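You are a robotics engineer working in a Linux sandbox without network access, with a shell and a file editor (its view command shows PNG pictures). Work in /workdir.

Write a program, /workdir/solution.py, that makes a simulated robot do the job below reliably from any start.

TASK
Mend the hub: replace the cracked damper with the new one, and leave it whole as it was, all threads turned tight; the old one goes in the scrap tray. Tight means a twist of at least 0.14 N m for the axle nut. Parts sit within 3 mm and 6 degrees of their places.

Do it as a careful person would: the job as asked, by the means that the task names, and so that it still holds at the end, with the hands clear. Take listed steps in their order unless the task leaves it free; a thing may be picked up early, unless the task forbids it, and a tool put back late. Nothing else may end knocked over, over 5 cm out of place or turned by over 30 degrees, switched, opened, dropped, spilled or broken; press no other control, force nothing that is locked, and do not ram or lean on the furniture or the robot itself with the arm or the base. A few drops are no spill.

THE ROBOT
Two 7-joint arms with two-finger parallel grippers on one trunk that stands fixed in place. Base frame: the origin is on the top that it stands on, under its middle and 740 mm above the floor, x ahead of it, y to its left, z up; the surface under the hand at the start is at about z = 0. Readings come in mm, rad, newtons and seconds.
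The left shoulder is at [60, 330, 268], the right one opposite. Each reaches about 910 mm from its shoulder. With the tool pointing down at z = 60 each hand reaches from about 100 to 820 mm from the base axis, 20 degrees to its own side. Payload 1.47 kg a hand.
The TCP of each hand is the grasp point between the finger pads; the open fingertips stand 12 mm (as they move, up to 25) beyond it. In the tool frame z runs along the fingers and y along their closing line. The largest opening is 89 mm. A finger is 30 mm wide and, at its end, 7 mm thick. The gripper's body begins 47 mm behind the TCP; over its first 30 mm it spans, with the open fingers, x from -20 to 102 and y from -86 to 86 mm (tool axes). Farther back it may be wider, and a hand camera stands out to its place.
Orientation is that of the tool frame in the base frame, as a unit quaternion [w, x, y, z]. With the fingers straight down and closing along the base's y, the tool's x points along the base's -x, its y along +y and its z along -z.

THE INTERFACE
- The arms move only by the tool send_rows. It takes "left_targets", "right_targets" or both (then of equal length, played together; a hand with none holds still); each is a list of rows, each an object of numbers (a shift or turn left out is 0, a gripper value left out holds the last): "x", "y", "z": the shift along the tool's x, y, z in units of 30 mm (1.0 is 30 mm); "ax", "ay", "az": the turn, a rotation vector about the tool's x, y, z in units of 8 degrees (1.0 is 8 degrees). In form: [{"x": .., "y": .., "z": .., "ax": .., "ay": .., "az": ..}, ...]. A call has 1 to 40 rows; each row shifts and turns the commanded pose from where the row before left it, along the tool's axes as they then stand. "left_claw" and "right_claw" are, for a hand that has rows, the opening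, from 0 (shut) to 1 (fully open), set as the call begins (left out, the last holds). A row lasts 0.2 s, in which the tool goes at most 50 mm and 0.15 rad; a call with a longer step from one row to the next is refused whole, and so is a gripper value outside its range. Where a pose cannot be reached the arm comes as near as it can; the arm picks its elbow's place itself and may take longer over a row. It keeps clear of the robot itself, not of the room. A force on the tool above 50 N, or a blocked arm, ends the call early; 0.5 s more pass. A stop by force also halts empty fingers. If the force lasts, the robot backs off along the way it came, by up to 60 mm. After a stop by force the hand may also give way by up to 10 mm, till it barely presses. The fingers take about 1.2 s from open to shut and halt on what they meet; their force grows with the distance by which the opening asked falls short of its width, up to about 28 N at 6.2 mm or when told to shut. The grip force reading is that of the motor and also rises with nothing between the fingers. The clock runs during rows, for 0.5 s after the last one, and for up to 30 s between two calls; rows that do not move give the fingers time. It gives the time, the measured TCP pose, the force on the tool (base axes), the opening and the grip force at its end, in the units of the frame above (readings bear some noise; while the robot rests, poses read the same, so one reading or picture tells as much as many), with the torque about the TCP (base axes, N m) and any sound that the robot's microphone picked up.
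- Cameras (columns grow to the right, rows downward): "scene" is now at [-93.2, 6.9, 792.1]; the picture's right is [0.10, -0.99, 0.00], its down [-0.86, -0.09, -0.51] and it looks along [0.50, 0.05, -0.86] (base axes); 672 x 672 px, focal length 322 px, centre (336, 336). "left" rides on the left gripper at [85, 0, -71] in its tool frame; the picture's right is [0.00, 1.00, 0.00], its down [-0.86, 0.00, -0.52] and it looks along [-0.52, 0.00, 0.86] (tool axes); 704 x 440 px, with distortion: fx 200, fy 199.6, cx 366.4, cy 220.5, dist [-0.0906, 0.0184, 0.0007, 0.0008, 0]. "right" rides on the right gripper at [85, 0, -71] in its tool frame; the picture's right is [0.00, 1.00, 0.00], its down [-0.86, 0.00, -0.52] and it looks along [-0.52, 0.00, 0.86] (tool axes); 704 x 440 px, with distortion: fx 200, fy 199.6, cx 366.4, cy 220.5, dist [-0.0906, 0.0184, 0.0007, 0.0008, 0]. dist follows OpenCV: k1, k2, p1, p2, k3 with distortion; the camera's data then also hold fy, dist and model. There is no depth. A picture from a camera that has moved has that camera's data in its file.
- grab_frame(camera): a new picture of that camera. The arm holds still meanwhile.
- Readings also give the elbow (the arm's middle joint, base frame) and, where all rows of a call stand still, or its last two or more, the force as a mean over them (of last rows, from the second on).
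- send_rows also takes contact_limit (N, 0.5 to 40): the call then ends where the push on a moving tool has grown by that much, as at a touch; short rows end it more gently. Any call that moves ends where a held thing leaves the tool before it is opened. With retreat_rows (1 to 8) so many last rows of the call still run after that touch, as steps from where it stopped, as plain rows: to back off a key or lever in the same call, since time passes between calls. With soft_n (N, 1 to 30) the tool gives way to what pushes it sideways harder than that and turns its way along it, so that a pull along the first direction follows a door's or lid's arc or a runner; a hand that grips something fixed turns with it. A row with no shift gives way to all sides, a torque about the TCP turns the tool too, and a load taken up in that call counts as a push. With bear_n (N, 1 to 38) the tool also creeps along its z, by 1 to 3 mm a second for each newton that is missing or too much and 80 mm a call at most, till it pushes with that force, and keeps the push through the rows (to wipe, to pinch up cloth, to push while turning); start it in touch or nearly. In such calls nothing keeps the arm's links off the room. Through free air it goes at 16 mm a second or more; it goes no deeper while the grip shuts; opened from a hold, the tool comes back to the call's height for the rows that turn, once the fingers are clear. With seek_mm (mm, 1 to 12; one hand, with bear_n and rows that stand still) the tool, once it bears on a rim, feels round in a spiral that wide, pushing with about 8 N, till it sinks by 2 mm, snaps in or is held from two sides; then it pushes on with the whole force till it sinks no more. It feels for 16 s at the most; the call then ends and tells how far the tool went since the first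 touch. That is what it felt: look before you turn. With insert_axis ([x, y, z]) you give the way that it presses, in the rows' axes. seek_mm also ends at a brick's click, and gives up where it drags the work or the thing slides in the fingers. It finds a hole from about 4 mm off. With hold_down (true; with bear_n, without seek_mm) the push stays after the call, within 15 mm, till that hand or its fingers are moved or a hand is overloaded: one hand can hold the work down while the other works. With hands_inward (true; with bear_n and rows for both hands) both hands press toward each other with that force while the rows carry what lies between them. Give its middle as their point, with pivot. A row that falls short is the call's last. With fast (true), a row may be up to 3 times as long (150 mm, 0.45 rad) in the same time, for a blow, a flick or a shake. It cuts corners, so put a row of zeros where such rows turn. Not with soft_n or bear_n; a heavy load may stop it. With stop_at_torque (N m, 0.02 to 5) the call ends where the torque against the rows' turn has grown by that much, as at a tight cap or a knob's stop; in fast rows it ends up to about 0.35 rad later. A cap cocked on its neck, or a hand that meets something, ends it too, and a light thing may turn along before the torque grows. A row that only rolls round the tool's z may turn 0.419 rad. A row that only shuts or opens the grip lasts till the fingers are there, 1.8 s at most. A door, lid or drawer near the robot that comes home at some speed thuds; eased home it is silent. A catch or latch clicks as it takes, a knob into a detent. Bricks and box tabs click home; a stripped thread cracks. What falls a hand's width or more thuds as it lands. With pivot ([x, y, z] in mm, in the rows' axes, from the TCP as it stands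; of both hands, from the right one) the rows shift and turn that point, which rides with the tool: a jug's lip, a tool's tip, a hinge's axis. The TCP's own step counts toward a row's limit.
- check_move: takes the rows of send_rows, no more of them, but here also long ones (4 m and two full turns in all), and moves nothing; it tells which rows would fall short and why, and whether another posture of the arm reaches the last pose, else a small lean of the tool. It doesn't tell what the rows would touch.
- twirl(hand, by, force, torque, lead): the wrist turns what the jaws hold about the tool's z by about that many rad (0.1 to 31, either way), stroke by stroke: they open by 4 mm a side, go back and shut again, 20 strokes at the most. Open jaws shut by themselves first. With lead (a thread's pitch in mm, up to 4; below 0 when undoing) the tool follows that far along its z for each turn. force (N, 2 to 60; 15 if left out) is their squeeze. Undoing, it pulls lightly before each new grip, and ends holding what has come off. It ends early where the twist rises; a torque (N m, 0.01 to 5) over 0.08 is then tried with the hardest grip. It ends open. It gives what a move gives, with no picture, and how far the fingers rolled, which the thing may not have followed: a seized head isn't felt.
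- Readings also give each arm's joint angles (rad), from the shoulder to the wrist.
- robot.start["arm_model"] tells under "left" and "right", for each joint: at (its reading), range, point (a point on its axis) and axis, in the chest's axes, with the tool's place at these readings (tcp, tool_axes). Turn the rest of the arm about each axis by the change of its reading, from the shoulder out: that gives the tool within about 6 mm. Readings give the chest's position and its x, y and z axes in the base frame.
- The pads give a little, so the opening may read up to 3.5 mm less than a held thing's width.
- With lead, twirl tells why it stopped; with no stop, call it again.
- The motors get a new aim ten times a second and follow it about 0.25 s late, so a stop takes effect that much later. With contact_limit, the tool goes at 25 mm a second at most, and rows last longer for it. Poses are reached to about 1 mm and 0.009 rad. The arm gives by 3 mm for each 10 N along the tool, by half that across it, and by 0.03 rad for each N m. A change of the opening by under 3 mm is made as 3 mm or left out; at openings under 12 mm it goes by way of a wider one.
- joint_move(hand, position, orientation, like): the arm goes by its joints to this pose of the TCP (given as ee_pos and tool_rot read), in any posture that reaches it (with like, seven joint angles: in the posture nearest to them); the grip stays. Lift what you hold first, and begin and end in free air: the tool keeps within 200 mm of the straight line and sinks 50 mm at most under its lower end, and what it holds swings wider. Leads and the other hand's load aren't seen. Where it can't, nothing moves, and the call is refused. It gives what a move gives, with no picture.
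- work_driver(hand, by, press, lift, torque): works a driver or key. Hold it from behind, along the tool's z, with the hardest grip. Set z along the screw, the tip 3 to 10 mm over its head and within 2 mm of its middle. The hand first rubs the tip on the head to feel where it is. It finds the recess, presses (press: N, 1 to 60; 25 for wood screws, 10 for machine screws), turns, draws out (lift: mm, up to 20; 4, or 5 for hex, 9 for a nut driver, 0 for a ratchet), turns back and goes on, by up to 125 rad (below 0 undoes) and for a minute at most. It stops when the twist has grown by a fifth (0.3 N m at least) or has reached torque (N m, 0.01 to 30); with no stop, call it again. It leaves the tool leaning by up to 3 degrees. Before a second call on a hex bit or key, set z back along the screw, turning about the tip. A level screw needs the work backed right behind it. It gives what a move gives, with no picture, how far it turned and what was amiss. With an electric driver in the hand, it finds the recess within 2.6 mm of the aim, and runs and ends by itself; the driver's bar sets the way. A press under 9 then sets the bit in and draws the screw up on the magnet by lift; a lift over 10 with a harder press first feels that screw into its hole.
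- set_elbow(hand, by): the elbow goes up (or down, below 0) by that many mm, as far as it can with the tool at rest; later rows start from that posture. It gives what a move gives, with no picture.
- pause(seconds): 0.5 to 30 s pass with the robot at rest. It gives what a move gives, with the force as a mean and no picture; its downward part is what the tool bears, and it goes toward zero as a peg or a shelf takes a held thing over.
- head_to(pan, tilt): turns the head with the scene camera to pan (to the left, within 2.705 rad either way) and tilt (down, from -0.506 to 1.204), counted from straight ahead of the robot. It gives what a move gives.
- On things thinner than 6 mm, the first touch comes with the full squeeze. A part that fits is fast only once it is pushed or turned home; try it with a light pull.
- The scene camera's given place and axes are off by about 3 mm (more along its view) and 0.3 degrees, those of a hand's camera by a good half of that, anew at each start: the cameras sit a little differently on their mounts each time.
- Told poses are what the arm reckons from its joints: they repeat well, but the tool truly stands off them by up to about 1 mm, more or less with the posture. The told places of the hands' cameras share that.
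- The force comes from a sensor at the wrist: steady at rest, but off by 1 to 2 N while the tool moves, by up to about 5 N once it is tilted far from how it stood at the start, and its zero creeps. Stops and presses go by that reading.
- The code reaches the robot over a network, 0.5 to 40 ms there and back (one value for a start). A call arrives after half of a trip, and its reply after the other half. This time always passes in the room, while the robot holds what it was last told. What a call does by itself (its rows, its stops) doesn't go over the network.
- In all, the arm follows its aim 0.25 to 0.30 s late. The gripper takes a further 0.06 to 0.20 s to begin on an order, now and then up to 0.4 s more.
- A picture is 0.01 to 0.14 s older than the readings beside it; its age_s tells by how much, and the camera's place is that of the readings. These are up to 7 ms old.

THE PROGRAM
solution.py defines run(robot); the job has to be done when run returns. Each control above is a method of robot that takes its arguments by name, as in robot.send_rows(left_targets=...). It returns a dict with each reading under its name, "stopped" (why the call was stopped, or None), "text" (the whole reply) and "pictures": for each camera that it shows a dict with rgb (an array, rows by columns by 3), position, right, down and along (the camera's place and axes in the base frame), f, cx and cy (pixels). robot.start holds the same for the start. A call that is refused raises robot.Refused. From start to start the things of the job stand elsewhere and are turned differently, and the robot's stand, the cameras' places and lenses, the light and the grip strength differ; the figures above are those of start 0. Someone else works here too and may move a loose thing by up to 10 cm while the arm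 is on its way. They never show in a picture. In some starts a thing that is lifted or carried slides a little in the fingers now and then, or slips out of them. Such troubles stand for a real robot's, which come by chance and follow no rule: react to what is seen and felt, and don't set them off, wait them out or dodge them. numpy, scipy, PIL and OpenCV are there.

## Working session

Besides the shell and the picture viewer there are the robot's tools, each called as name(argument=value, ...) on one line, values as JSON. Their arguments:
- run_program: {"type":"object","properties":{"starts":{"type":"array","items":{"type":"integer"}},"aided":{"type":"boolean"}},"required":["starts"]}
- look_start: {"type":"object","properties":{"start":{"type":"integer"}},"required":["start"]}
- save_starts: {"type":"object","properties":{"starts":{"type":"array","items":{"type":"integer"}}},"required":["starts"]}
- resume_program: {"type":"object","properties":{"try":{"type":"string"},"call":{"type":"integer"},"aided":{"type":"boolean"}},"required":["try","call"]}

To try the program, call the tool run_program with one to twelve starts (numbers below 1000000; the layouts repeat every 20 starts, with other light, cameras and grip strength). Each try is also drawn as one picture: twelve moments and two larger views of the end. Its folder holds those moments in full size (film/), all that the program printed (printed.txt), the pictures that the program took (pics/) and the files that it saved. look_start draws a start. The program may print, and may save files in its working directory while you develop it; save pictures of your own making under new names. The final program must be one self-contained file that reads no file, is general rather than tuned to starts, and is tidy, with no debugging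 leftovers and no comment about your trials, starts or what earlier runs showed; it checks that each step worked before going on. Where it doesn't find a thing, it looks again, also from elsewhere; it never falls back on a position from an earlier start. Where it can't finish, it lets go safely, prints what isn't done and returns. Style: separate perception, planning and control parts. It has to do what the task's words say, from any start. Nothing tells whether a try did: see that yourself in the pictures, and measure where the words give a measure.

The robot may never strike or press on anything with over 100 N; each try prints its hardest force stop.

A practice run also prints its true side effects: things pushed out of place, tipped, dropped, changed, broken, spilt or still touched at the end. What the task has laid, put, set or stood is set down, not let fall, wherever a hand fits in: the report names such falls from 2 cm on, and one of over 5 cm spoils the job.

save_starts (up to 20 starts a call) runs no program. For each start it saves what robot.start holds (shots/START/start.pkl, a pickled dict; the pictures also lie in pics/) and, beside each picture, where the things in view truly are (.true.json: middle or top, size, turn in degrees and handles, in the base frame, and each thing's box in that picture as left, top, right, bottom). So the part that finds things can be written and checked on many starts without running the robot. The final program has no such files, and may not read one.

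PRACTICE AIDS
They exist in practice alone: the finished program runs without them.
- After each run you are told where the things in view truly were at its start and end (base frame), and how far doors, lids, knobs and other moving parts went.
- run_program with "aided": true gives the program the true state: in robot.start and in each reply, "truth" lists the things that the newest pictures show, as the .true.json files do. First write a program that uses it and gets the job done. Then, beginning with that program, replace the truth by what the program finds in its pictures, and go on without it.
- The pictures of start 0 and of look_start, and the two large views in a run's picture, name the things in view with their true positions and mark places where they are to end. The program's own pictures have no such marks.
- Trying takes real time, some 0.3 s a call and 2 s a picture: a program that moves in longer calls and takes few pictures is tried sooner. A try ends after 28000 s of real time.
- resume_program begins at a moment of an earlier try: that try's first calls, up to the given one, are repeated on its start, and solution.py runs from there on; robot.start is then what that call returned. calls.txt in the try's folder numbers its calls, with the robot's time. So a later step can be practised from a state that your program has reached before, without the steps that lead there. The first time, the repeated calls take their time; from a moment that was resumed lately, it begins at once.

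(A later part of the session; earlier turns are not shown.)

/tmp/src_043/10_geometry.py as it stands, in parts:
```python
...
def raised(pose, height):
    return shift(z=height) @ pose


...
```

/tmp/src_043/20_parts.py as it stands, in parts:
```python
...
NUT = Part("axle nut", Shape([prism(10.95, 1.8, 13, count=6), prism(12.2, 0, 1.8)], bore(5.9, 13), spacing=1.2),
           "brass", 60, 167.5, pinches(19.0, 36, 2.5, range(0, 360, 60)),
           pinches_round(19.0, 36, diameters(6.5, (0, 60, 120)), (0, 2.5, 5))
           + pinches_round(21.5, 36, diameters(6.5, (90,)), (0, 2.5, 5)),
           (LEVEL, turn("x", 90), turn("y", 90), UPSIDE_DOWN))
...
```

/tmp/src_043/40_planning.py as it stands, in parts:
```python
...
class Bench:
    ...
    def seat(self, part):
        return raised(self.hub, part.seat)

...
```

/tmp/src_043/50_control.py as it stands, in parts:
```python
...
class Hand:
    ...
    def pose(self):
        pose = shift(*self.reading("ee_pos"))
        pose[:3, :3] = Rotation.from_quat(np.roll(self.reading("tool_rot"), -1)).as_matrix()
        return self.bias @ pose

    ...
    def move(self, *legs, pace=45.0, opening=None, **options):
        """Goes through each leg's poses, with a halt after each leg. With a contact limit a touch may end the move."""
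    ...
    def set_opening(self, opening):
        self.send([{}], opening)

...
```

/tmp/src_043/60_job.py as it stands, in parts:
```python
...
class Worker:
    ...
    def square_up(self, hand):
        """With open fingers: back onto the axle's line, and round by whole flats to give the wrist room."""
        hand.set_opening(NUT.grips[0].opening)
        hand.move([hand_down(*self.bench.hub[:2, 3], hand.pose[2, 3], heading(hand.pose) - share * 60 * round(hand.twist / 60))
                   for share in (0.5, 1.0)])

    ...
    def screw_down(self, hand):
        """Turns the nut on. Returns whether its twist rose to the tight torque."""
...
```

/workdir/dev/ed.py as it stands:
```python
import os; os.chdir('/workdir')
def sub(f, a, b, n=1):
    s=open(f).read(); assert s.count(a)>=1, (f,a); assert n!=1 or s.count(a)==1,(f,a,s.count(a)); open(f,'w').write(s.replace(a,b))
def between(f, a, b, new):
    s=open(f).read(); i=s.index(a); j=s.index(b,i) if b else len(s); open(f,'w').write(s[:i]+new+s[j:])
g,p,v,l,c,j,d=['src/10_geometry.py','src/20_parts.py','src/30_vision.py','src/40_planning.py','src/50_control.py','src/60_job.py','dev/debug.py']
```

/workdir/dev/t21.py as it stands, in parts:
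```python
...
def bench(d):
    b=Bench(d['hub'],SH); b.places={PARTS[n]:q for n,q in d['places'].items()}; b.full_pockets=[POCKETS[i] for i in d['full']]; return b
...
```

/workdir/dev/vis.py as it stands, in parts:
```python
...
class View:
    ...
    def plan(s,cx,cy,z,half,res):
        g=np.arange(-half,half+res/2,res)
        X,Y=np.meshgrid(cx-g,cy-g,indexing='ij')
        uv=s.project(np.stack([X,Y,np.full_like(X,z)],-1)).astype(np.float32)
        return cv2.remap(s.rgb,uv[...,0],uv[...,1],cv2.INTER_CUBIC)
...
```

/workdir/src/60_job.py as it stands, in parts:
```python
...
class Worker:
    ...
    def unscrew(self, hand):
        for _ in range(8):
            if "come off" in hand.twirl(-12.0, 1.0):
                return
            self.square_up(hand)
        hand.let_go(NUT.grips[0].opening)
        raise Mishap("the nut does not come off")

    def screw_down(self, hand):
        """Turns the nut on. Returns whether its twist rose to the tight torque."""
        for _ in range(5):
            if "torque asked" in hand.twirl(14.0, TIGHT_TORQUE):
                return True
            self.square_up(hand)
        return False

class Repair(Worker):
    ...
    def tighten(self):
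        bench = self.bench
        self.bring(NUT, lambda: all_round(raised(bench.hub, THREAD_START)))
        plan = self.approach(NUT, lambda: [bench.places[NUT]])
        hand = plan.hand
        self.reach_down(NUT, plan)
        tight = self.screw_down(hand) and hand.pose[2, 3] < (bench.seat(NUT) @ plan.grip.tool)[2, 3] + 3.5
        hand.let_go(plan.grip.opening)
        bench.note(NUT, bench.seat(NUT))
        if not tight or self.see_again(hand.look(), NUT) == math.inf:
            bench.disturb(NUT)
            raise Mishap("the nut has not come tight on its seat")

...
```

```bash
cd /workdir; n=$(grep -n "slipped" runs/043_start78/log.txt | head -1 | cut -d: -f1); sed -n "$((n-3)),$((n+75))p" runs/043_start78/log.txt | grep -v "saved\|\] look\|\] hub" | cut -c1-230
```

```text
[254]    . set_e r 0 {'by': 200} (283.8,-155.8,236.1 h-98.1 t0.2) F [-0.7, 0.2, -0.4] Tz 0.0 w 19.2 J 2.0 -1.3 -0.9 2.5 -0.8 1.7 -3.0 ez 380 STOP out of reach ['right : row 1']
[261]    . send_ r 40  (396.6,-183.6,230.1 h37.2 t0.3) F [-0.3, 0.9, -0.1] Tz -0.01 w 0.0 J 1.3 -0.5 -0.8 2.4 -0.4 1.2 0.1 ez 543 STOP stopped in row 31 (right hand): the held thing left the tool; the commanded pose is now th ['he
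[262]    . send_ r 1 {'right_claw': 0.4044943820224719} (396.6,-183.7,230.0 h37.2 t0.3) F [-0.2, 0.6, -0.2] Tz -0.01 w 35.9 J 1.3 -0.5 -0.8 2.4 -0.4 1.2 0.1 ez 543  
[262] PRINT Mishap: the axle nut slipped out of the fingers.
[265]    . send_ r 8 {'right_claw': 1.0} (285.1,-239.9,225.3 h90.0 t0.1) F [0.3, 0.2, 0.1] Tz 0.0 w 88.7 J 1.3 -1.1 -0.6 2.7 -0.6 1.5 -0.6 ez 440  
[265] ===== take off the axle nut
[266]    . set_e r 0 {'by': 200} (284.9,-239.7,225.1 h90.0 t0.2) F [-0.4, 0.1, -0.1] Tz -0.01 w 88.7 J 0.7 -0.9 -0.3 2.7 -0.2 1.3 -1.0 ez 495 STOP out of reach ['right : row 1']
[269]    . send_ r 8 {'right_claw': 1.0} (422.4,-169.2,224.9 h30.1 t0.3) F [0.0, 0.2, -0.7] Tz -0.01 w 88.7 J 0.6 -0.2 -0.1 2.3 -0.0 1.1 -0.1 ez 565  
[269] suspects axle nut 5 ['(394.8,-181.0,29.0 h11.7 t29.2)']  10s
[281]    . send_ r 6 {'right_claw': 1.0} (392.6,-181.5,81.0 h-0.1 t0.5) F [-0.2, 0.5, -0.7] Tz -0.01 w 88.7 J 0.5 -0.1 -0.1 2.6 -0.0 0.6 0.4 ez 564  
[286]    . send_ r 19 {'right_claw': 1.0} (392.5,-181.6,160.9 h120.1 t0.2) F [-0.5, -0.1, -0.4] Tz -0.01 w 88.7 J 0.8 -0.3 -0.4 2.5 -0.1 0.9 -1.6 ez 563  
[293]    . send_ r 33 {'right_claw': 1.0} (392.7,-181.0,161.6 h-119.9 t0.3) F [0.1, 0.7, -0.2] Tz -0.02 w 88.7 J 0.2 -0.3 0.2 2.5 0.1 0.9 2.5 ez 564  
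[293] locate axle nut lead [ 392. -182.   23.] (389.6,-183.5,11.9 h50.4 t0.0) mid [ 389.6 -183.5   18.4] up [-0. -0.  1.] tilt 0 m 0.71  5s
[293] plan (389.6,-183.5,11.9 h50.4 t0.0) None
[293] plan (389.6,-183.5,11.9 h50.4 t0.0) ('right', '(396.5,-184.7,38.6 h-9.6 t0.0)', 19.0, 2.72)
[304]    . send_ r 19 {'right_claw': 0.4044943820224719} (397.0,-184.6,83.8 h-9.5 t0.4) F [-0.1, -0.1, -0.4] Tz -0.01 w 36.5 J 0.4 -0.1 -0.0 2.6 -0.0 0.6 0.6 ez 564  
[304] find axle nut near (389.6,-183.5,11.9 h50.4 t0.0) 30 -> (389.8,-183.2,11.9 h49.4 t0.0) m 0.70 tint [0.13 0.55] 
[305]    . send_ r 1  (397.2,-184.6,75.8 h-10.6 t0.2) F [-0.6, -0.1, -0.2] Tz -0.01 w 36.5 J 0.4 -0.1 -0.0 2.6 -0.0 0.6 0.6 ez 564  
[305] find axle nut near (389.8,-183.2,11.9 h49.4 t0.0) 30 -> (389.8,-183.2,11.9 h50.2 t0.0) m 0.71 tint [0.13 0.55] 
[307]    . send_ r 8 {'contact_limit': 6} (398.2,-184.0,48.4 h-10.0 t0.1) F [-0.4, -0.4, 1.4] Tz 0.0 w 36.5 J 0.4 0.0 -0.0 2.6 0.0 0.5 0.6 ez 559 STOP stopped in row 8 (right hand): the force on the tool changed by as much as was 
[308]    . send_ r 1  (396.9,-184.5,83.2 h-10.1 t0.2) F [-0.2, 0.6, -0.2] Tz -0.01 w 36.5 J 0.4 -0.1 -0.0 2.6 -0.0 0.6 0.6 ez 564  
[308] PRINT Mishap: the fingers met something on the way down to the axle nut.
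[312]    . send_ r 18 {'right_claw': 1.0} (284.0,-239.8,224.6 h90.1 t0.2) F [-0.1, 0.4, -0.3] Tz 0.0 w 88.7 J 0.7 -0.9 -0.3 2.7 -0.2 1.3 -1.0 ez 492  
[312] ===== take off the axle nut
[314]    . set_e r 0 {'by': 200} (284.4,-239.8,224.8 h89.9 t0.1) F [0.0, 0.1, 0.2] Tz 0.0 w 88.7 J 0.6 -0.9 -0.2 2.7 -0.1 1.3 -1.1 ez 499 STOP out of reach ['right : row 1']
[316]    . send_ r 8 {'right_claw': 1.0} (416.8,-167.1,224.5 h30.3 t0.1) F [-0.4, 0.3, -0.2] Tz 0.0 w 88.7 J 0.4 -0.3 0.0 2.3 0.0 1.1 -0.1 ez 565  
[316] suspects axle nut 8 ['(394.4,-180.2,28.8 h60.4 t28.5)']  11s
[328]    . send_ r 2 {'right_claw': 1.0} (393.4,-182.5,161.0 h30.3 t0.2) F [0.2, 0.1, 0.0] Tz -0.02 w 88.7 J 0.4 -0.3 0.0 2.5 0.0 0.9 -0.1 ez 565  
[332]    . send_ r 16 {'right_claw': 1.0} (392.9,-182.5,161.0 h-89.8 t0.2) F [-0.2, 0.5, -0.4] Tz -0.01 w 88.7 J 0.1 -0.3 0.3 2.5 0.1 0.9 1.9 ez 564  
[338]    . send_ r 27 {'right_claw': 1.0} (393.3,-181.7,160.9 h120.2 t0.3) F [0.0, 0.5, -0.5] Tz -0.01 w 88.7 J 0.6 -0.3 -0.1 2.5 -0.1 0.9 -1.6 ez 564  
[338] locate axle nut lead [ 393. -183.   23.] (389.8,-183.5,12.1 h48.6 t0.0) mid [ 389.8 -183.5   18.6] up [ 0. -0.  1.] tilt 0 m 0.74  6s
[338] plan (389.8,-183.5,12.1 h48.6 t0.0) None
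[338] plan (389.8,-183.5,12.1 h48.6 t0.0) ('right', '(399.7,-192.2,41.0 h-41.4 t15.0)', 21.5, np.float64(3.84))
[351]    . send_ r 26 {'right_claw': 0.4044943820224719} (408.7,-199.6,84.4 h-41.2 t15.1) F [-0.2, 0.2, -0.5] Tz 0.02 w 35.5 J 0.3 0.0 0.0 2.4 0.3 0.8 0.8 ez 559  
[351] find axle nut near (389.8,-183.5,12.1 h48.6 t0.0) 30 -> (389.1,-183.2,12.0 h49.5 t0.0) m 0.75 tint [0.1  0.52] 
[352]    . send_ r 1  (407.4,-197.8,77.6 h-40.7 t15.0) F [-0.2, 0.3, -0.4] Tz 0.01 w 35.5 J 0.3 0.0 0.0 2.5 0.3 0.8 0.8 ez 558  
[352] find axle nut near (389.1,-183.2,12.0 h49.5 t0.0) 30 -> (389.6,-182.7,12.0 h49.8 t0.0) m 0.74 tint [0.11 0.54] 
[355]    . send_ r 8 {'contact_limit': 6} (400.2,-190.7,40.7 h-40.2 t15.0) F [-0.2, 0.4, -0.3] Tz 0.01 w 35.5 J 0.3 0.1 0.0 2.5 0.3 0.7 0.7 ez 552  
[356]    . send_ r 1 {'right_claw': 0.0} (400.2,-190.8,40.7 h-40.2 t15.0) F [-0.3, 0.5, -0.1] Tz 0.02 w 22.0 J 0.3 0.1 0.0 2.5 0.3 0.7 0.7 ez 552  
[357]    . send_ r 3  (400.6,-190.4,58.3 h-40.2 t14.9) F [-0.2, 0.3, -0.6] Tz 0.01 w 22.0 J 0.3 0.1 0.0 2.5 0.3 0.8 0.7 ez 556  
[360]    . send_ r 11  (425.5,-8.0,74.1 h-29.9 t14.8) F [0.3, 0.0, -0.3] Tz 0.01 w 22.0 J 0.5 0.4 0.1 2.1 0.3 0.9 1.0 ez 525  
[361]    . send_ r 1  (425.7,-8.4,63.2 h-29.9 t14.8) F [-0.1, 0.5, -0.8] Tz 0.02 w 22.0 J 0.5 0.4 0.1 2.1 0.3 0.8 1.0 ez 522  
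[364]    . send_ r 11 {'contact_limit': 4.0} (425.5,-8.1,40.8 h-29.9 t14.8) F [-0.2, -0.1, 0.3] Tz 0.02 w 22.0 J 0.5 0.4 0.1 2.1 0.3 0.8 1.0 ez 514 STOP stopped in row 10 (right hand): the force on the tool changed by as much as w
[365]    . send_ r 1 {'right_claw': 0.4044943820224719} (425.5,-8.1,40.7 h-29.9 t14.8) F [-0.1, 0.2, 0.1] Tz 0.02 w 35.9 J 0.5 0.4 0.1 2.1 0.3 0.8 1.0 ez 514  
[366]    . send_ r 3  (435.5,-14.5,84.2 h-30.0 t14.9) F [-0.4, 0.9, -0.4] Tz 0.02 w 35.9 J 0.5 0.3 0.1 2.0 0.2 0.9 1.0 ez 526  
[368]    . send_ r 8 {'right_claw': 1.0} (440.6,12.0,225.3 h30.3 t0.2) F [-0.4, 0.2, -0.7] Tz -0.01 w 88.7 J 0.5 0.1 0.2 1.9 -0.0 1.1 0.2 ez 551  
[368] suspects axle nut 3 ['(418.1,-0.1,25.8 h47.3 t6.1)']  11s
[381]    . send_ r 4 {'right_claw': 1.0} (418.2,0.2,72.9 h30.3 t0.1) F [-0.2, 0.3, -0.7] Tz -0.01 w 88.7 J 0.5 0.3 0.2 2.2 -0.1 0.7 0.3 ez 534  
[385]    . send_ r 16 {'right_claw': 1.0} (417.7,-0.2,72.8 h150.1 t0.1) F [-0.3, 0.3, -0.2] Tz 0.0 w 88.7 J 0.2 0.3 0.5 2.2 -0.3 0.7 -1.7 ez 531  
[392]    . send_ r 30 {'right_claw': 1.0} (418.1,-0.1,72.6 h-90.0 t0.3) F [-0.2, 0.2, -0.2] Tz 0.0 w 88.7 J 0.8 0.3 -0.1 2.2 0.0 0.7 2.3 ez 534  
[392] locate axle nut lead [417.  -1.  19.] (414.4,-2.3,12.4 h0.4 t0.0) mid [414.4  -2.3  18.9] up [-0. -0.  1.] tilt 0 m 0.72  6s
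[392] plan (414.4,-2.3,12.4 h0.4 t0.0) ('right', '(414.4,-2.3,40.0 h60.4 t0.0)', 19.0, np.float64(0.48))
[403]    . send_ r 21 {'right_claw': 0.4044943820224719} (414.6,-1.8,85.5 h60.5 t0.0) F [0.0, 0.2, -0.3] Tz 0.0 w 35.5 J 0.5 0.3 0.3 2.2 -0.1 0.7 -0.2 ez 538  
```

```bash
cd /workdir; for f in runs/0{26,37,39,43}_*/log.txt; do awk -v f=$f '/=====/{step=$0; sub(/.*===== /,"",step)} /slipped out/{m=$0; sub(/.*Mishap: the /,"",m); sub(/ slipped.*/,"",m); print substr(f,6,11), m, "@", step}' $f; done | sort -k2 | awk '{printf "%s; ", $0} END{print ""}'; echo; for f in runs/043_*/log.txt; do grep "twirl.*-12.0" $f | head -4 | sed 's/.*lead.: -1.25} (\([^)]*\)).*rolled: \([-0-9.]*\).*/\1 \2/' | awk -F'[, ]' '{printf "%s(%s) ", $3, $6}'; grep -m1 "held axle nut" $f | sed 's/.*exp//' | cut -c1-80; done
```

```text
026_start52 axle nut @ refit and tighten the axle nut; 043_start70 axle nut @ refit and tighten the axle nut; 026_start47 axle nut @ take off the axle nut; 026_start52 axle nut @ take off the axle nut; 043_start78 axle nut @ take off the axle nut; 043_start71 collar @ refit the collar; 037_start62 collar @ take off the collar; 043_start79 cracked damper @ put the cracked damper in the tray; 026_start57 new damper @ fit the new damper; 037_start66 new damper @ fit the new damper; 043_start78 new damper @ fit the new damper; 026_start57 sprocket carrier @ refit the sprocket carrier; 037_start60 sprocket carrier @ refit the sprocket carrier; 026_start47 sprocket carrier @ take off the sprocket carrier; 037_start61 sprocket carrier @ take off the sprocket carrier; 037_start64 sprocket carrier @ take off the sprocket carrier; 039_start62 sprocket carrier @ take off the sprocket carrier; 026_start52 washer @ refit the washer; 

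197.7(-12.008) 200.5(-12.008) 202.7(-12.008) 208.3(-3.316)  (395.1,-96.5,31.9 h-29.7 t0.2) -> (395.7,-96.4,31.9 h-29.7 t0.2) m 0.57 
197.2(-12.008) 199.7(-12.008) 204.3(-12.008) 209.8(-3.665)  (444.4,-196.4,31.9 h-119.6 t0.1) -> (444.8,-196.3,31.9 h-123.3 t0.1) m 0.82 
197.2(-12.008) 200.0(-12.008) 202.1(-12.008) 207.5(-2.793)  (393.2,-148.7,33.3 h-120.0 t0.1) -> (392.1,-146.8,33.3 h-120.4 t0.1) m 0.85 
198.3(-12.008) 201.4(-12.008) 203.7(-12.008) 208.9(-3.665)  (445.0,-197.3,33.3 h-119.4 t0.2) -> (445.5,-199.0,33.2 h-119.7 t0.2) m 0.81 
196.9(-12.008) 198.6(-12.008) 200.6(-12.008) 206.1(-3.665)  (444.7,-198.4,31.7 h-119.6 t0.1) -> (444.0,-196.4,31.7 h-119.7 t0.1) m 0.81 
197.0(-12.008) 199.9(-12.008) 203.2(-12.008) 209.2(-3.665)  (445.6,-198.1,34.9 h-119.6 t0.1) -> (445.9,-198.7,34.9 h-119.4 t0.1) m 0.79 
196.9(-12.008) 199.4(-12.008) 201.3(-12.008) 207.8(-3.491)  (444.8,-248.5,34.2 h-119.8 t0.3) -> (443.3,-246.1,34.2 h-119.9 t0.3) m 0.78 
197.7(-12.008) 200.5(-12.008) 202.3(-12.008) 207.9(-3.665)  (443.3,-198.3,33.0 h-119.9 t0.1) -> (442.4,-196.3,33.0 h-120.3 t0.1) m 0.75 
197.4(-12.008) 199.9(-12.008) 202.4(-12.008) 208.3(-3.665)  (444.1,-198.2,32.9 h0.1 t0.4) -> (444.2,-198.8,32.9 h-0.0 t0.4) m 0.69 
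197.1(-12.008) 199.1(-12.008) 201.2(-12.008) 207.2(-3.665)  (445.4,-148.3,31.8 h-120.0 t0.2) -> (444.3,-147.3,31.8 h-120.1 t0.2) m 0.78 
196.8(-12.008) 199.3(-12.008) 201.4(-12.008) 207.4(-3.665)  (444.1,-148.3,32.8 h-119.7 t0.3) -> (443.9,-148.3,32.8 h-119.8 t0.3) m 0.77 
196.8(-12.008) 199.6(-12.008) 202.4(-12.008) 207.9(-3.665)  (394.9,-247.5,33.8 h-119.7 t0.1) -> (394.9,-248.0,33.8 h-119.7 t0.1) m 0.74 
```

```bash
cd /workdir; cat > /tmp/e3.py <<'EOF'
exec(open('/workdir/dev/ed.py').read())
sub(j, '''            self.square_up(hand)
        return False

''', '''            self.square_up(hand)
        return False

    def nut_is_down(self, hand):
        """Shuts the fingers a little above the place of the nut's flange. They find its flats only if it is on its seat."""
        flats = NUT.grips[0]
        hand.move(raised(hand.aim, NUT.seat + flats.tool[2, 3] + 2 - hand.aim[2, 3]))
        hand.set_opening(0)
        return abs(hand.width - flats.width) < 2.5

''')
sub(j, '''self.screw_down(hand) and hand.pose[2, 3] < (bench.seat(NUT) @ plan.grip.tool)[2, 3] + 3.5
''', '''self.screw_down(hand) and self.nut_is_down(hand)
''')
EOF
python3 /tmp/e3.py; cat dev/t21.py | head -30; cat dev/t42.py; grep "\] look" runs/040_start61/log.txt | awk '$1>"[36"' | sed -n 1,22p; grep -n "saved state" runs/040_start61/log.txt | tail -4
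```

```text
import os
os.environ['OMP_NUM_THREADS']=os.environ['OPENBLAS_NUM_THREADS']='1'
exec(open('/workdir/dev/pv.py').read()); cv2.setNumThreads(1)
PARTS={p.name:p for p in (NUT,WASHER,COLLAR,CARRIER,NEW_DAMPER,OLD_DAMPER,TRAY,REST)}
TN={'axle nut':'axle nut','washer':'axle washer','collar':'axle collar','sprocket carrier':'sprocket carrier','new damper':'damper','cracked damper':'cracked damper'}
SH=[np.array([60,-330,268.]),np.array([60,330,268.])]
def bench(d):
    b=Bench(d['hub'],SH); b.places={PARTS[n]:q for n,q in d['places'].items()}; b.full_pockets=[POCKETS[i] for i in d['full']]; return b
def truth(vs,part,b):
    for v in vs:
        for t in v.truth:
            if t['name']==TN[part.name] and not (part is NEW_DAMPER and any(np.linalg.norm(NEW_DAMPER.middle(b.hub@q)-t['centre'])<4 for q in b.full_pockets)): return t
def job(f):
    d=pickle.load(open(f,'rb')); run=f.split('/')[-2]; part=PARTS[d['part']]; b=bench(d['bench']); t0=time.time()
    if 'fields' in d:
        v=rv(run,d['view']); t=truth([v],part,b)
        if t is None or (part is CARRIER and t['tilt']>90 and len(CARRIER.attitudes)==1): return None
        s=suspects(v,part,b.landings(part,d['fields'][0][0]),b.things())
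        e=[np.linalg.norm((part.middle(p)-t['centre'])[:2]) for p in s]; ok=bool(e) and e[0]<25
        return ok,f"{run[2:3]}_{run[9:]} v{d['view']} {part.name[:9]} true {t['centre']} t{t['tilt']} far {np.linalg.norm(d['fields'][0][0][:2,3]-t['centre'][:2]):.0f} err {[round(x) for x in e[:5]]} m {[(round(merit([v.without(b.things())],part,p,b.things()),2),round(float(contrast(v,part,p)),2)) for p in s[:3]]}",time.time()-t0,part.name
    vs=[rv(run,n) for n in d['views']]; t=truth(vs,part,b); p=locate(vs,part,d['suspect'],b.things())
    near=t is not None and np.linalg.norm((part.middle(d['suspect'])-t['centre'])[:2])<30
    if p is None: ok=not near; txt='None'
    else:
        e=np.linalg.norm(part.middle(p)-t['centre']) if t else 99; dt=abs(tilt(p)-t['tilt']) if t else 99
        if part in (WASHER,COLLAR) and t: dt=min(dt,abs(180-tilt(p)-t['tilt']))
        ok=e<3 and dt<6; txt=f"{part.middle(p).round()} t{tilt(p):.0f} e {e:.1f} m {merit(vs,part,p,b.things()):.2f}"
    return ok,f"{run[2:3]}_{run[9:]} v{d['views'][-1]} {part.name[:9]} true {t and t['centre']} t{t and t['tilt']} near {near} -> {txt}",time.time()-t0,part.name
if __name__=='__main__':
    from multiprocessing import Pool
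exec(open('/workdir/dev/t21.py').read().split("if __n"+"ame__")[0])
run='038_start61'
d=pickle.load(open(f'/workdir/runs/{run}/loc087.pkl','rb')); b=bench(d['bench']); p=d['result']; print(p.round(2))
ims=[]
for n in (85,86,87,88,89):
    v=rv(run,n); q=p if n<88 else find(v,NEW_DAMPER,p,30,b.things()); print(ps(q),NEW_DAMPER.middle(q))
    ims.append(draw(v,[(NEW_DAMPER.shape,q,b.things())],size=100,zoom=3))
ims.append(draw(v,[(NEW_DAMPER.shape,q,b.things())],size=100,zoom=3,dots=False))
grid(ims,3,size=420)
[37] look 8 right (233.0,-205.7,299.2 h35.5 t0.2)
[41] look 9 right (233.7,-205.8,213.6 h145.9 t0.2)
[45] look 10 right (163.9,-255.3,213.9 h35.6 t0.1)
[48] look 11 right (234.4,-205.5,214.0 h-74.4 t0.3)
[52] look 12 right (234.3,-205.5,214.1 h35.6 t0.2)
[60] look 13 right (233.5,-206.0,240.0 h60.1 t0.1)
[62] look 14 right (233.7,-206.2,231.0 h32.6 t0.2)
[368] look 34 left (233.8,-119.1,225.5 h-90.0 t0.2)
[374] look 35 right (303.6,-347.6,224.4 h-0.1 t0.2)
[384] look 36 right (233.4,-315.4,224.1 h0.0 t0.2)
[396] look 37 right (202.4,-331.5,225.3 h-0.1 t0.3)
[401] look 38 right (201.8,-330.9,264.6 h-150.1 t0.4)
[409] look 39 right (201.6,-331.4,304.3 h120.1 t0.3)
[419] look 40 right (277.1,-177.8,322.4 h30.3 t0.1)
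[423] look 41 right (277.4,-178.3,322.9 h150.0 t0.3)
[430] look 42 right (277.0,-178.0,322.3 h-90.0 t0.5)
[437] look 43 right (434.4,-314.8,226.1 h0.3 t0.1)
[449] look 44 right (263.8,-271.9,286.3 h30.3 t0.1)
[452] look 45 right (264.1,-271.7,285.9 h-89.8 t0.1)
[456] look 46 right (263.9,-271.6,286.0 h152.2 t0.1)
[467] look 47 right (398.3,-418.0,223.8 h-27.9 t0.3)
[471] look 48 right (397.0,-418.9,223.5 h91.5 t0.0)
133:[327] saved state at call 86 step 3
156:[347] saved state at call 100 step 4
178:[368] saved state at call 112 step 4
179:[368] saved state at call 112 step 4
```

```bash
cd /workdir; ls; wc -l src/*.py; cat dev/build.sh; diff -r /tmp/src_043 src
```

```text
dev
pics
runs
shots
solution.py
src
start0
summ.py
  179 src/10_geometry.py
  207 src/20_parts.py
  404 src/30_vision.py
  327 src/40_planning.py
  180 src/50_control.py
  434 src/60_job.py
 1731 total
cd /workdir && cat src/*.py "$@" > solution.py && python3 -c "import ast;ast.parse(open('solution.py').read())" && wc -l solution.py
diff -r /tmp/src_043/60_job.py src/60_job.py
336a337,343
>     def nut_is_down(self, hand):
>         """Shuts the fingers a little above the place of the nut's flange. They find its flats only if it is on its seat."""
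>         flats = NUT.grips[0]
>         hand.move(raised(hand.aim, NUT.seat + flats.tool[2, 3] + 2 - hand.aim[2, 3]))
>         hand.set_opening(0)
>         return abs(hand.width - flats.width) < 2.5
> 
401c408
<         tight = self.screw_down(hand) and hand.pose[2, 3] < (bench.seat(NUT) @ plan.grip.tool)[2, 3] + 3.5
---
>         tight = self.screw_down(hand) and self.nut_is_down(hand)
```

```bash
cd /workdir; cat src/10_geometry.py src/20_parts.py
```

```text
"""Mend the hub: take it apart, swap the cracked damper for the new one, and build it up again.

Lengths are in mm and forces in N. Angles are in degrees unless a name says otherwise.
A pose is a 4 x 4 matrix. The file has four parts: models, perception, planning and control.
"""
import math
from contextlib import suppress
from copy import copy
from dataclasses import dataclass, replace
from functools import lru_cache, partial
from itertools import product

import cv2
import numpy as np
from scipy.ndimage import maximum_filter
from scipy.spatial import ConvexHull
from scipy.spatial.transform import Rotation


# ======================================================================================
# Models: frames, and the shapes of the parts
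# ======================================================================================

def turn(axis, degrees):
    return small_move(degrees * np.eye(6)[3 + "xyz".index(axis)])


def shift(x=0.0, y=0.0, z=0.0):
    pose = np.eye(4)
    pose[:3, 3] = x, y, z
    return pose


def upright(x, y, z, yaw=0.0):
    return shift(x, y, z) @ turn("z", yaw)


def raised(pose, height):
    return shift(z=height) @ pose


def backed(tool, distance):
    """A tool pose drawn back along its fingers."""
    return tool @ shift(z=-distance)


def spun(pose, angle):
    """A pose turned about the vertical through its origin."""
    return shift(*pose[:3, 3]) @ turn("z", angle) @ shift(*-pose[:3, 3]) @ pose


def small_move(step):
    """The pose made of a shift step[:3] and a rotation vector step[3:]."""
    pose = shift(*step[:3])
    pose[:3, :3] = cv2.Rodrigues(np.radians(np.asarray(step[3:], float)))[0]
    return pose


def step_between(start, goal):
    """The step that small_move turns into the way from start to goal."""
    way = inverse(start) @ goal
    return np.r_[way[:3, 3], np.degrees(Rotation.from_matrix(way[:3, :3]).as_rotvec())]


def apply(pose, points):
    return np.asarray(points, float) @ pose[:3, :3].T + pose[:3, 3]


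def inverse(pose):
    return np.linalg.inv(pose)


def heading(pose):
    """The turn about the vertical of a pose whose z points more or less up or down."""
    up = math.copysign(1.0, pose[2, 2])
    return math.degrees(math.atan2(pose[1, 0] - up * pose[0, 1], pose[0, 0] + up * pose[1, 1]))


def tilt(pose):
    return math.degrees(math.acos(np.clip(pose[2, 2], -1.0, 1.0)))


def wrap(angle, period=360.0):
    return (angle + period / 2) % period - period / 2


def apart(a, b):
    """The level distance between two poses."""
    return float(np.linalg.norm(a[:2, 3] - b[:2, 3]))


def alike(a, b, within):
    """Whether two poses differ by less than so many mm and degrees."""
    return np.abs(step_between(a, b)).max() < within


def ring(radius, z, count=32, centre=(0.0, 0.0), phase=0.0):
    angles = np.radians(phase) + np.arange(count) * 2 * np.pi / count
    return np.c_[centre[0] + radius * np.cos(angles), centre[1] + radius * np.sin(angles), np.full(count, z)]


def prism(radius, low, high, **options):
    return np.vstack([ring(radius, low, **options), ring(radius, high, **options)])


def block(xs, ys, zs):
    return np.stack(np.meshgrid(xs, ys, zs, indexing="ij"), axis=-1).reshape(-1, 3).astype(float)


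class Shape:
    """A rigid thing as convex solids, with closed outlines marked on its level faces.

    Edges are kept as sample points with their direction and the normals of the two faces
    that meet there. Plain solids hide edges but show none of their own. Hollow ones are
    plain, and other things may lie in them.
    """

    def __init__(self, solids=(), marks=(), plain=(), hollow=(), spacing=1.5):
        self.hulls = [ConvexHull(points) for points in [*solids, *plain, *hollow]]
        self.planes = [np.unique(hull.equations.round(5), axis=0) for hull in self.hulls]
        self.filled = self.planes[:len(solids) + len(plain)]
        self.corners = np.vstack([hull.points for hull in self.hulls])
        self.centres = np.array([hull.points.mean(axis=0) for hull in self.hulls])
        self.radii = np.array([np.linalg.norm(hull.points - hull.points.mean(axis=0), axis=1).max() for hull in self.hulls])
        edges = []
        for hull in self.hulls[:len(solids)]:
            normals = hull.equations[:, :3]
            for face, neighbours in enumerate(hull.neighbors):
                for k, other in enumerate(neighbours):
                    if other > face and normals[face] @ normals[other] < 0.9999:
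                        a, b = hull.points[np.delete(hull.simplices[face], k)]
                        edges.append((a, b, normals[face], normals[other], normals[face] @ normals[other] < 0.8))
        for outline, facing in marks:
            normal = np.array([0.0, 0.0, facing])
            edges += [(a, b, normal, normal, True) for a, b in zip(outline, np.roll(outline, -1, axis=0))]
        samples = []
        for a, b, first, second, sharp in edges:
            length = np.linalg.norm(b - a)
            count = max(1, round(length / spacing))
            samples += [[*(a + (b - a) * (i + 0.5) / count), *((b - a) / length), *first, *second, sharp]
                        for i in range(count)]
        samples = np.array(samples, float).reshape(-1, 13)
        points, _, first, second = np.split(samples[:, :12], 4, axis=1)
        flush = self.holds(points + 0.2 * (first - second)) | self.holds(points + 0.2 * (second - first))
        samples = samples[~flush | self.holds(points + 0.2 * (first + second)) | (first == second).all(axis=1)]
        self.points, self.tangents, self.first, self.second = np.split(samples[:, :12], 4, axis=1)
        self.sharp = samples[:, 12] > 0

    def drawn_in(self, points):
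        """Points of the surface, moved a little way into the body."""
        return 0.8 * points + 0.2 * self.corners.mean(axis=0)

    def holds(self, points, depth=0.0):
        return np.any([(points @ planes[:, :3].T + planes[:, 3]).max(axis=1) < -depth for planes in self.filled], axis=0)

    def hides(self, eye, points, margin):
        """Which points lie behind this shape, grown by margin, as seen from eye (all in its frame)."""
        hidden, sight, centres = np.zeros(len(points), bool), points - eye, self.centres - eye
        along, square = centres @ sight.T, (sight * sight).sum(axis=1)
        share = np.clip(along / square, 0, 1)
        near = (centres * centres).sum(axis=1)[:, None] - share * (2 * along - share * square) < (self.radii[:, None] + 2) ** 2
        for index in np.flatnonzero(near.any(axis=1)):
            planes, rays = self.planes[index], near[index] & ~hidden
            slope = planes[:, :3] @ sight[rays].T + 1e-9
            crossing = (margin - planes[:, :3] @ eye - planes[:, 3])[:, None] / slope
            hidden[rays] = np.where(slope < 0, crossing, 0.0).max(axis=0) < np.where(slope > 0, crossing, 1.0).min(axis=0)
        return hidden

    def edges(self, pose, eye, screens=()):
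        """The points and directions (own frame) of the edges seen from eye past (shape, pose) screens."""
        local_eye = apply(inverse(pose), eye)
        sight = local_eye - self.points
        first, second = (sight * self.first).sum(1) > 0, (sight * self.second).sum(1) > 0
        keep = np.flatnonzero((first != second) | (first & self.sharp))
        keep = keep[~self.hides(local_eye, self.points[keep], -0.25)]
        for shape, place in screens:
            into = inverse(place)
            keep = keep[~shape.hides(apply(into, eye), apply(into @ pose, self.points[keep]), 0.8)]
        return self.points[keep], self.tangents[keep]


SPROCKET_TOP = 38.7
LEVEL, UPSIDE_DOWN = np.eye(4), turn("x", 180)


def polar(radius, angle):
    return radius * math.cos(math.radians(angle)), radius * math.sin(math.radians(angle))


def bore(radius, height):
    return [(ring(radius, height, 24), 1), (ring(radius, 0.0, 24), -1)]


def carrier_shape(whole=True):
    """The sprocket with its boss, or the round boss alone."""
    top = SPROCKET_TOP
    boss = np.vstack([ring(23.85, top, 64), ring(23.2, 53.0, 64)])
    rings = [(ring(radius, 55.0, count), 1) for radius, count in ((18.3, 48), (10.9, 32), (6.3, 20))]
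    if not whole:
        return Shape([boss], rings)
    teeth = [(*polar(radius, 10 * tooth + angle), top) for tooth in range(36)
             for angle, radius in ((-1.5, 69.4), (1.5, 69.4), (4.3, 76.0), (5.7, 76.0))]
    holes = [(ring(6.45, top, 12, polar(56.9, angle)), 1) for angle in range(0, 360, 45)]
    bolts = [prism(6.2, top, top + 5.5, count=6, centre=polar(40.4, angle)) for angle in range(45, 360, 90)]
    return Shape([boss, *bolts], [(np.array(teeth), 1), *holes, *rings],
                 [prism(76.0, top - 5, top), prism(56.0, 0.0, top), prism(18.3, top, 55.0)], spacing=2.5)


def damper_shape(squeeze=1.0):
    """Two rubber blocks and the bridge that joins them. The origin lies 40 mm out from the axle, along x."""
    def layer(side, z, inset):
        outer, inner, gap, slot = 57.0 - inset, 26.4 + inset, 5.5 + inset, 2.6 + inset / 2
        arc = np.linspace(math.asin(slot / outer), math.pi / 4 - math.asin(gap / outer), 5)
        ends = (math.asin(slot / inner), math.pi / 4 - math.asin(gap / inner))
        return [(radius * math.cos(angle) - 40, side * squeeze * radius * math.sin(angle), z)
                for radius, angles in ((outer, arc), (inner, ends)) for angle in angles]

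    blocks = [np.array([point for z, inset in ((0, 1.4), (4, 0), (21, 0), (24, 1.4)) for point in layer(side, z, inset)])
              for side in (1, -1)]
    return Shape([*blocks, block((-6.3, 8.9), (-3.35, 3.35), (19, 24))])


def tray_shape():
    walls = [block((-70, 70), (side * 46, side * 50), (0, 28)) for side in (1, -1)]
    walls += [block((side * 66, side * 70), (-46, 46), (0, 28)) for side in (1, -1)]
    return Shape([*walls, block((-66, 66), (-46, 46), (0, 4))], spacing=4.0)


FULL_OPENING, CAMERA = 89.0, (85.0, 0.0, -71.0)
SLACK = 12.0


def finger_reach(width):
    """How far the fingertips stand beyond the TCP at this opening."""
    return math.sqrt(60.0 ** 2 - ((width - 14) / 2) ** 2) - 34.8


def hand_down(x, y, z, direction):
    """The tool pose with the fingers straight down and the camera standing out in this direction."""
    return upright(x, y, z, direction) @ turn("x", 180)


def finger_points(width, side, profile):
    """Corners of one finger in the tool frame, from (back from the tip, out from the pad) pairs."""
    return np.array([(x, side * (width / 2 + out), finger_reach(width) - back)
                     for back, out in profile for x in (-15, 0, 15)])


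def hand_shape(width):
    """What of the hand stands in its own camera's way."""
    profiles = (((0, 0), (0, 7), (18, 11), (48, 0), (48, 11)), ((42, 0), (40, 17), (80, 42), (90, 0)))
    fingers = [finger_points(width, side, profile) for side in (1, -1) for profile in profiles]
    return Shape(plain=[*fingers, block((-40, 15), (-58, 58), (-120, -44))])


@lru_cache(maxsize=64)
def hand_points(width):
    """Points on the outside of fingers, body, camera and wrist, in the tool frame."""
    backs = np.arange(0, 88, 5)
    profile = [(0, 0), *zip(backs, np.interp(backs, (0, 18, 30, 42, 55, 68, 85), (7, 11, 11, 18, 25, 35, 42)))]
    return np.vstack([finger_points(width, 1, profile), finger_points(width, -1, profile),
                      block((-22, 0, 22), np.linspace(-45, 45, 7), (-47,)),
                      block((-40, 40), (-40, -20, 0, 20, 40), (-80,)),
                      block(np.linspace(30, 104, 7), (-16, 0, 16), (-68,)),
                      *(ring(50, -back, 8) for back in range(120, 300, 40))])


@dataclass(frozen=True, eq=False)
class Grip:
    """A way to hold a part."""
    tool: np.ndarray              # the tool's pose in the part's frame
    width: float
    opening: float                # with which the fingers come in
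    drawback: float = 0.0
    slack: float = 0.0            # how far above its place the part may be let go, for the fingertips' sake
    feel: float = 0.0             # how much farther the fingertips go, to touch what the part lies on


def pinches(width, opening, tips, directions, x=0.0, asides=(0,), drawback=0.0, feel=0.0):
    """Grips from above, with the fingertips at the given height in the part's frame."""
    return tuple(Grip(hand_down(x, 0, tips + finger_reach(width), direction) @ shift(aside), width, opening,
                      drawback + abs(aside) / 10, feel=feel) for direction in directions for aside in asides)


def pinches_round(width, opening, frames, depths):
    """Grips that close along the y of a frame and come from all round it, the tips so deep past its origin."""
    ways = [frame @ turn("y", angle) @ turn("z", flip) for frame in frames for angle in range(0, 360, 15) for flip in (0, 180)]
    return tuple(Grip(way @ shift(aside, 0, depth - finger_reach(width)), width, opening,
                      1 + (max(depths) - depth) / 5 + abs(aside) / 20, slack=SLACK)
                 for way in ways for depth in depths for aside in (-7, 0, 7))


def diameters(height, angles):
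    return [upright(0, 0, height, angle) for angle in angles]


@dataclass(frozen=True, eq=False)
class Part:
    """A thing on the bench. Its origin is the middle of its underside."""
    name: str
    shape: Shape
    colour: str
    period: float                 # the turn after which it looks the same; 0 if it is round
    seat: float = 0.0             # the height of its underside on the whole hub
    grips: tuple = ()             # the grips with which it can be fitted
    spare_grips: tuple = ()       # further grips, for where it lies awkwardly
    attitudes: tuple = (LEVEL,)   # the ways in which it can rest, from upright to the farthest from that
    weight: float = 0.0
    squeezed: Shape = None        # its shape in the fingers, if it is soft

    @property
    def height(self):
        return float(self.shape.corners[:, 2].max())

    @property
    def radius(self):
        return float(np.linalg.norm(self.shape.corners[:, :2], axis=1).max())

    def middle(self, pose):
        return apply(pose, (0.0, 0.0, self.height / 2))

    def likeness(self, pose):
        """How near a pose comes to each of the attitudes, from -1 to 1."""
        return [attitude[2, :3] @ pose[2, :3] for attitude in self.attitudes]

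    def twins(self, pose):
        """The poses in which it looks just as in this one. A round part also looks the same end for end."""
        ends = [pose] if self.period else [pose, pose @ shift(z=self.height) @ UPSIDE_DOWN]
        return [end @ turn("z", angle) for end in ends for angle in range(0, 360, self.period or 2)]

    def plainest(self, pose):
        """The twin of a pose that is nearest to an attitude."""
        return max(self.twins(pose), key=lambda twin: max(self.likeness(twin)))

    def nearest(self, pose, other):
        """The twin of a pose that is turned least from another pose."""
        return max(self.twins(pose), key=lambda twin: np.sum(twin[:3, :3] * other[:3, :3]))

    def leanings(self):
        """Attitudes some 30 degrees apart that cover the ways in which it may lean."""
        slopes = range(0, round(max(60, *map(tilt, self.attitudes))) + 1, 30)
        counts = [max(1, round(math.sin(math.radians(slope)) * self.period / 30)) for slope in slopes]
        return [turn("y", slope) @ turn("z", self.period * k / count) for slope, count in zip(slopes, counts) for k in range(count)]

    def resting(self, attitude):
        """Its pose when it lies on the level z = 0 in this attitude, its middle over the origin."""
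        return shift(*-self.middle(attitude)[:2], -apply(attitude, self.shape.corners)[:, 2].min()) @ attitude


ALL_ROUND = range(0, 360, 30)
NUT = Part("axle nut", Shape([prism(10.95, 1.8, 13, count=6), prism(12.2, 0, 1.8)], bore(5.9, 13), spacing=1.2),
           "brass", 60, 167.5, pinches(19.0, 36, 2.5, range(0, 360, 60)),
           pinches_round(19.0, 36, diameters(6.5, (0, 60, 120)), (0, 2.5, 5))
           + pinches_round(21.5, 36, diameters(6.5, (90,)), (0, 2.5, 5)),
           (LEVEL, turn("x", 90), turn("y", 90), UPSIDE_DOWN))
WASHER = Part("washer", Shape([prism(13.95, 0, 2.5, count=48)], bore(6.7, 2.5), spacing=1.2), "brass", 0, 165.0,
              pinches(28.0, 40, -4.0, ALL_ROUND)
              + pinches(28.0, 35, -0.5, ALL_ROUND, asides=(-7, 0, 7), drawback=2.0, feel=1.5))
COLLAR = Part("collar", Shape([prism(10.9, 0, 18, count=40)], bore(6.8, 18), spacing=1.2),
              "steel", 0, 147.0, pinches(22.0, 38, 4.0, ALL_ROUND),
              pinches_round(22.0, 36, diameters(9, range(0, 180, 30)), (0, 3, 6)), (LEVEL, turn("y", 90)))
CARRIER = Part("sprocket carrier", carrier_shape(), "steel", 90, 92.0, pinches(47.5, 64, 40.5, range(0, 360, 90)),
               weight=6.8)
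NEW_DAMPER = Part("new damper", damper_shape(), "black", 360, 88.0, pinches(70.0, 81, 16.0, (0, 180), x=14.0),
                  pinches_round(70.0, 84, [shift(4, 0, 12)], (-3, 3, 9))
                  + pinches_round(34.0, 50, [upright(0, 0, 12, 90)], (-4, 2, 8))
                  + pinches_round(24.0, 40, [shift(2, 0, 12) @ turn("x", 90)], (0, 10)),
                  (LEVEL, turn("y", 90), turn("y", -90), turn("x", 90) @ turn("z", 45), turn("x", -90) @ turn("z", -45),
                   UPSIDE_DOWN), squeezed=damper_shape(0.96))
OLD_DAMPER = replace(NEW_DAMPER, name="cracked damper", colour="tan", spare_grips=(),  # scrap may be put down in any way
                     grips=NEW_DAMPER.grips + tuple(replace(grip, drawback=grip.drawback + 5) for grip in NEW_DAMPER.spare_grips))
TRAY = Part("scrap tray", tray_shape(), "red", 180)
REST = Part("washer rest", Shape([block((-25, 25), (-3, 3), (0, 7))]), "tan", 180)
BOSS = carrier_shape(whole=False)

# The hub on its block, and the board. Their frame lies on the bench under the axle, with x away from the robot.
BOARD_TOP, BLOCK_TOP, RIM_TOP, AXLE_TOP = 12.0, 34.5, 103.0, 184.0
BOARD_X, BOARD_Y = (-82.0, 218.0), (-400.0, 400.0)
REST_PLACE = shift(48, -332, BOARD_TOP)
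TRAY_FLOOR = 4.0
THREAD_PITCH, THREAD_START = 1.25, 174.5
POCKETS = [upright(0, 0, NEW_DAMPER.seat, angle) @ shift(40) for angle in range(45, 360, 90)]
HUB = Shape([block((-79.7, 79.7), (-79.7, 79.7), (BOARD_TOP, BLOCK_TOP))],
            [(ring(radius, z, 64), 1) for radius, z in ((74.1, 86.8), (25.5, 107.0), (15.9, 107.0))],
            [prism(74, BLOCK_TOP, 86.7), prism(25.4, 86.7, 106.9), prism(6.0, RIM_TOP, AXLE_TOP, count=12)],
            [prism(63.5, 86.7, RIM_TOP)], spacing=2.5)
```

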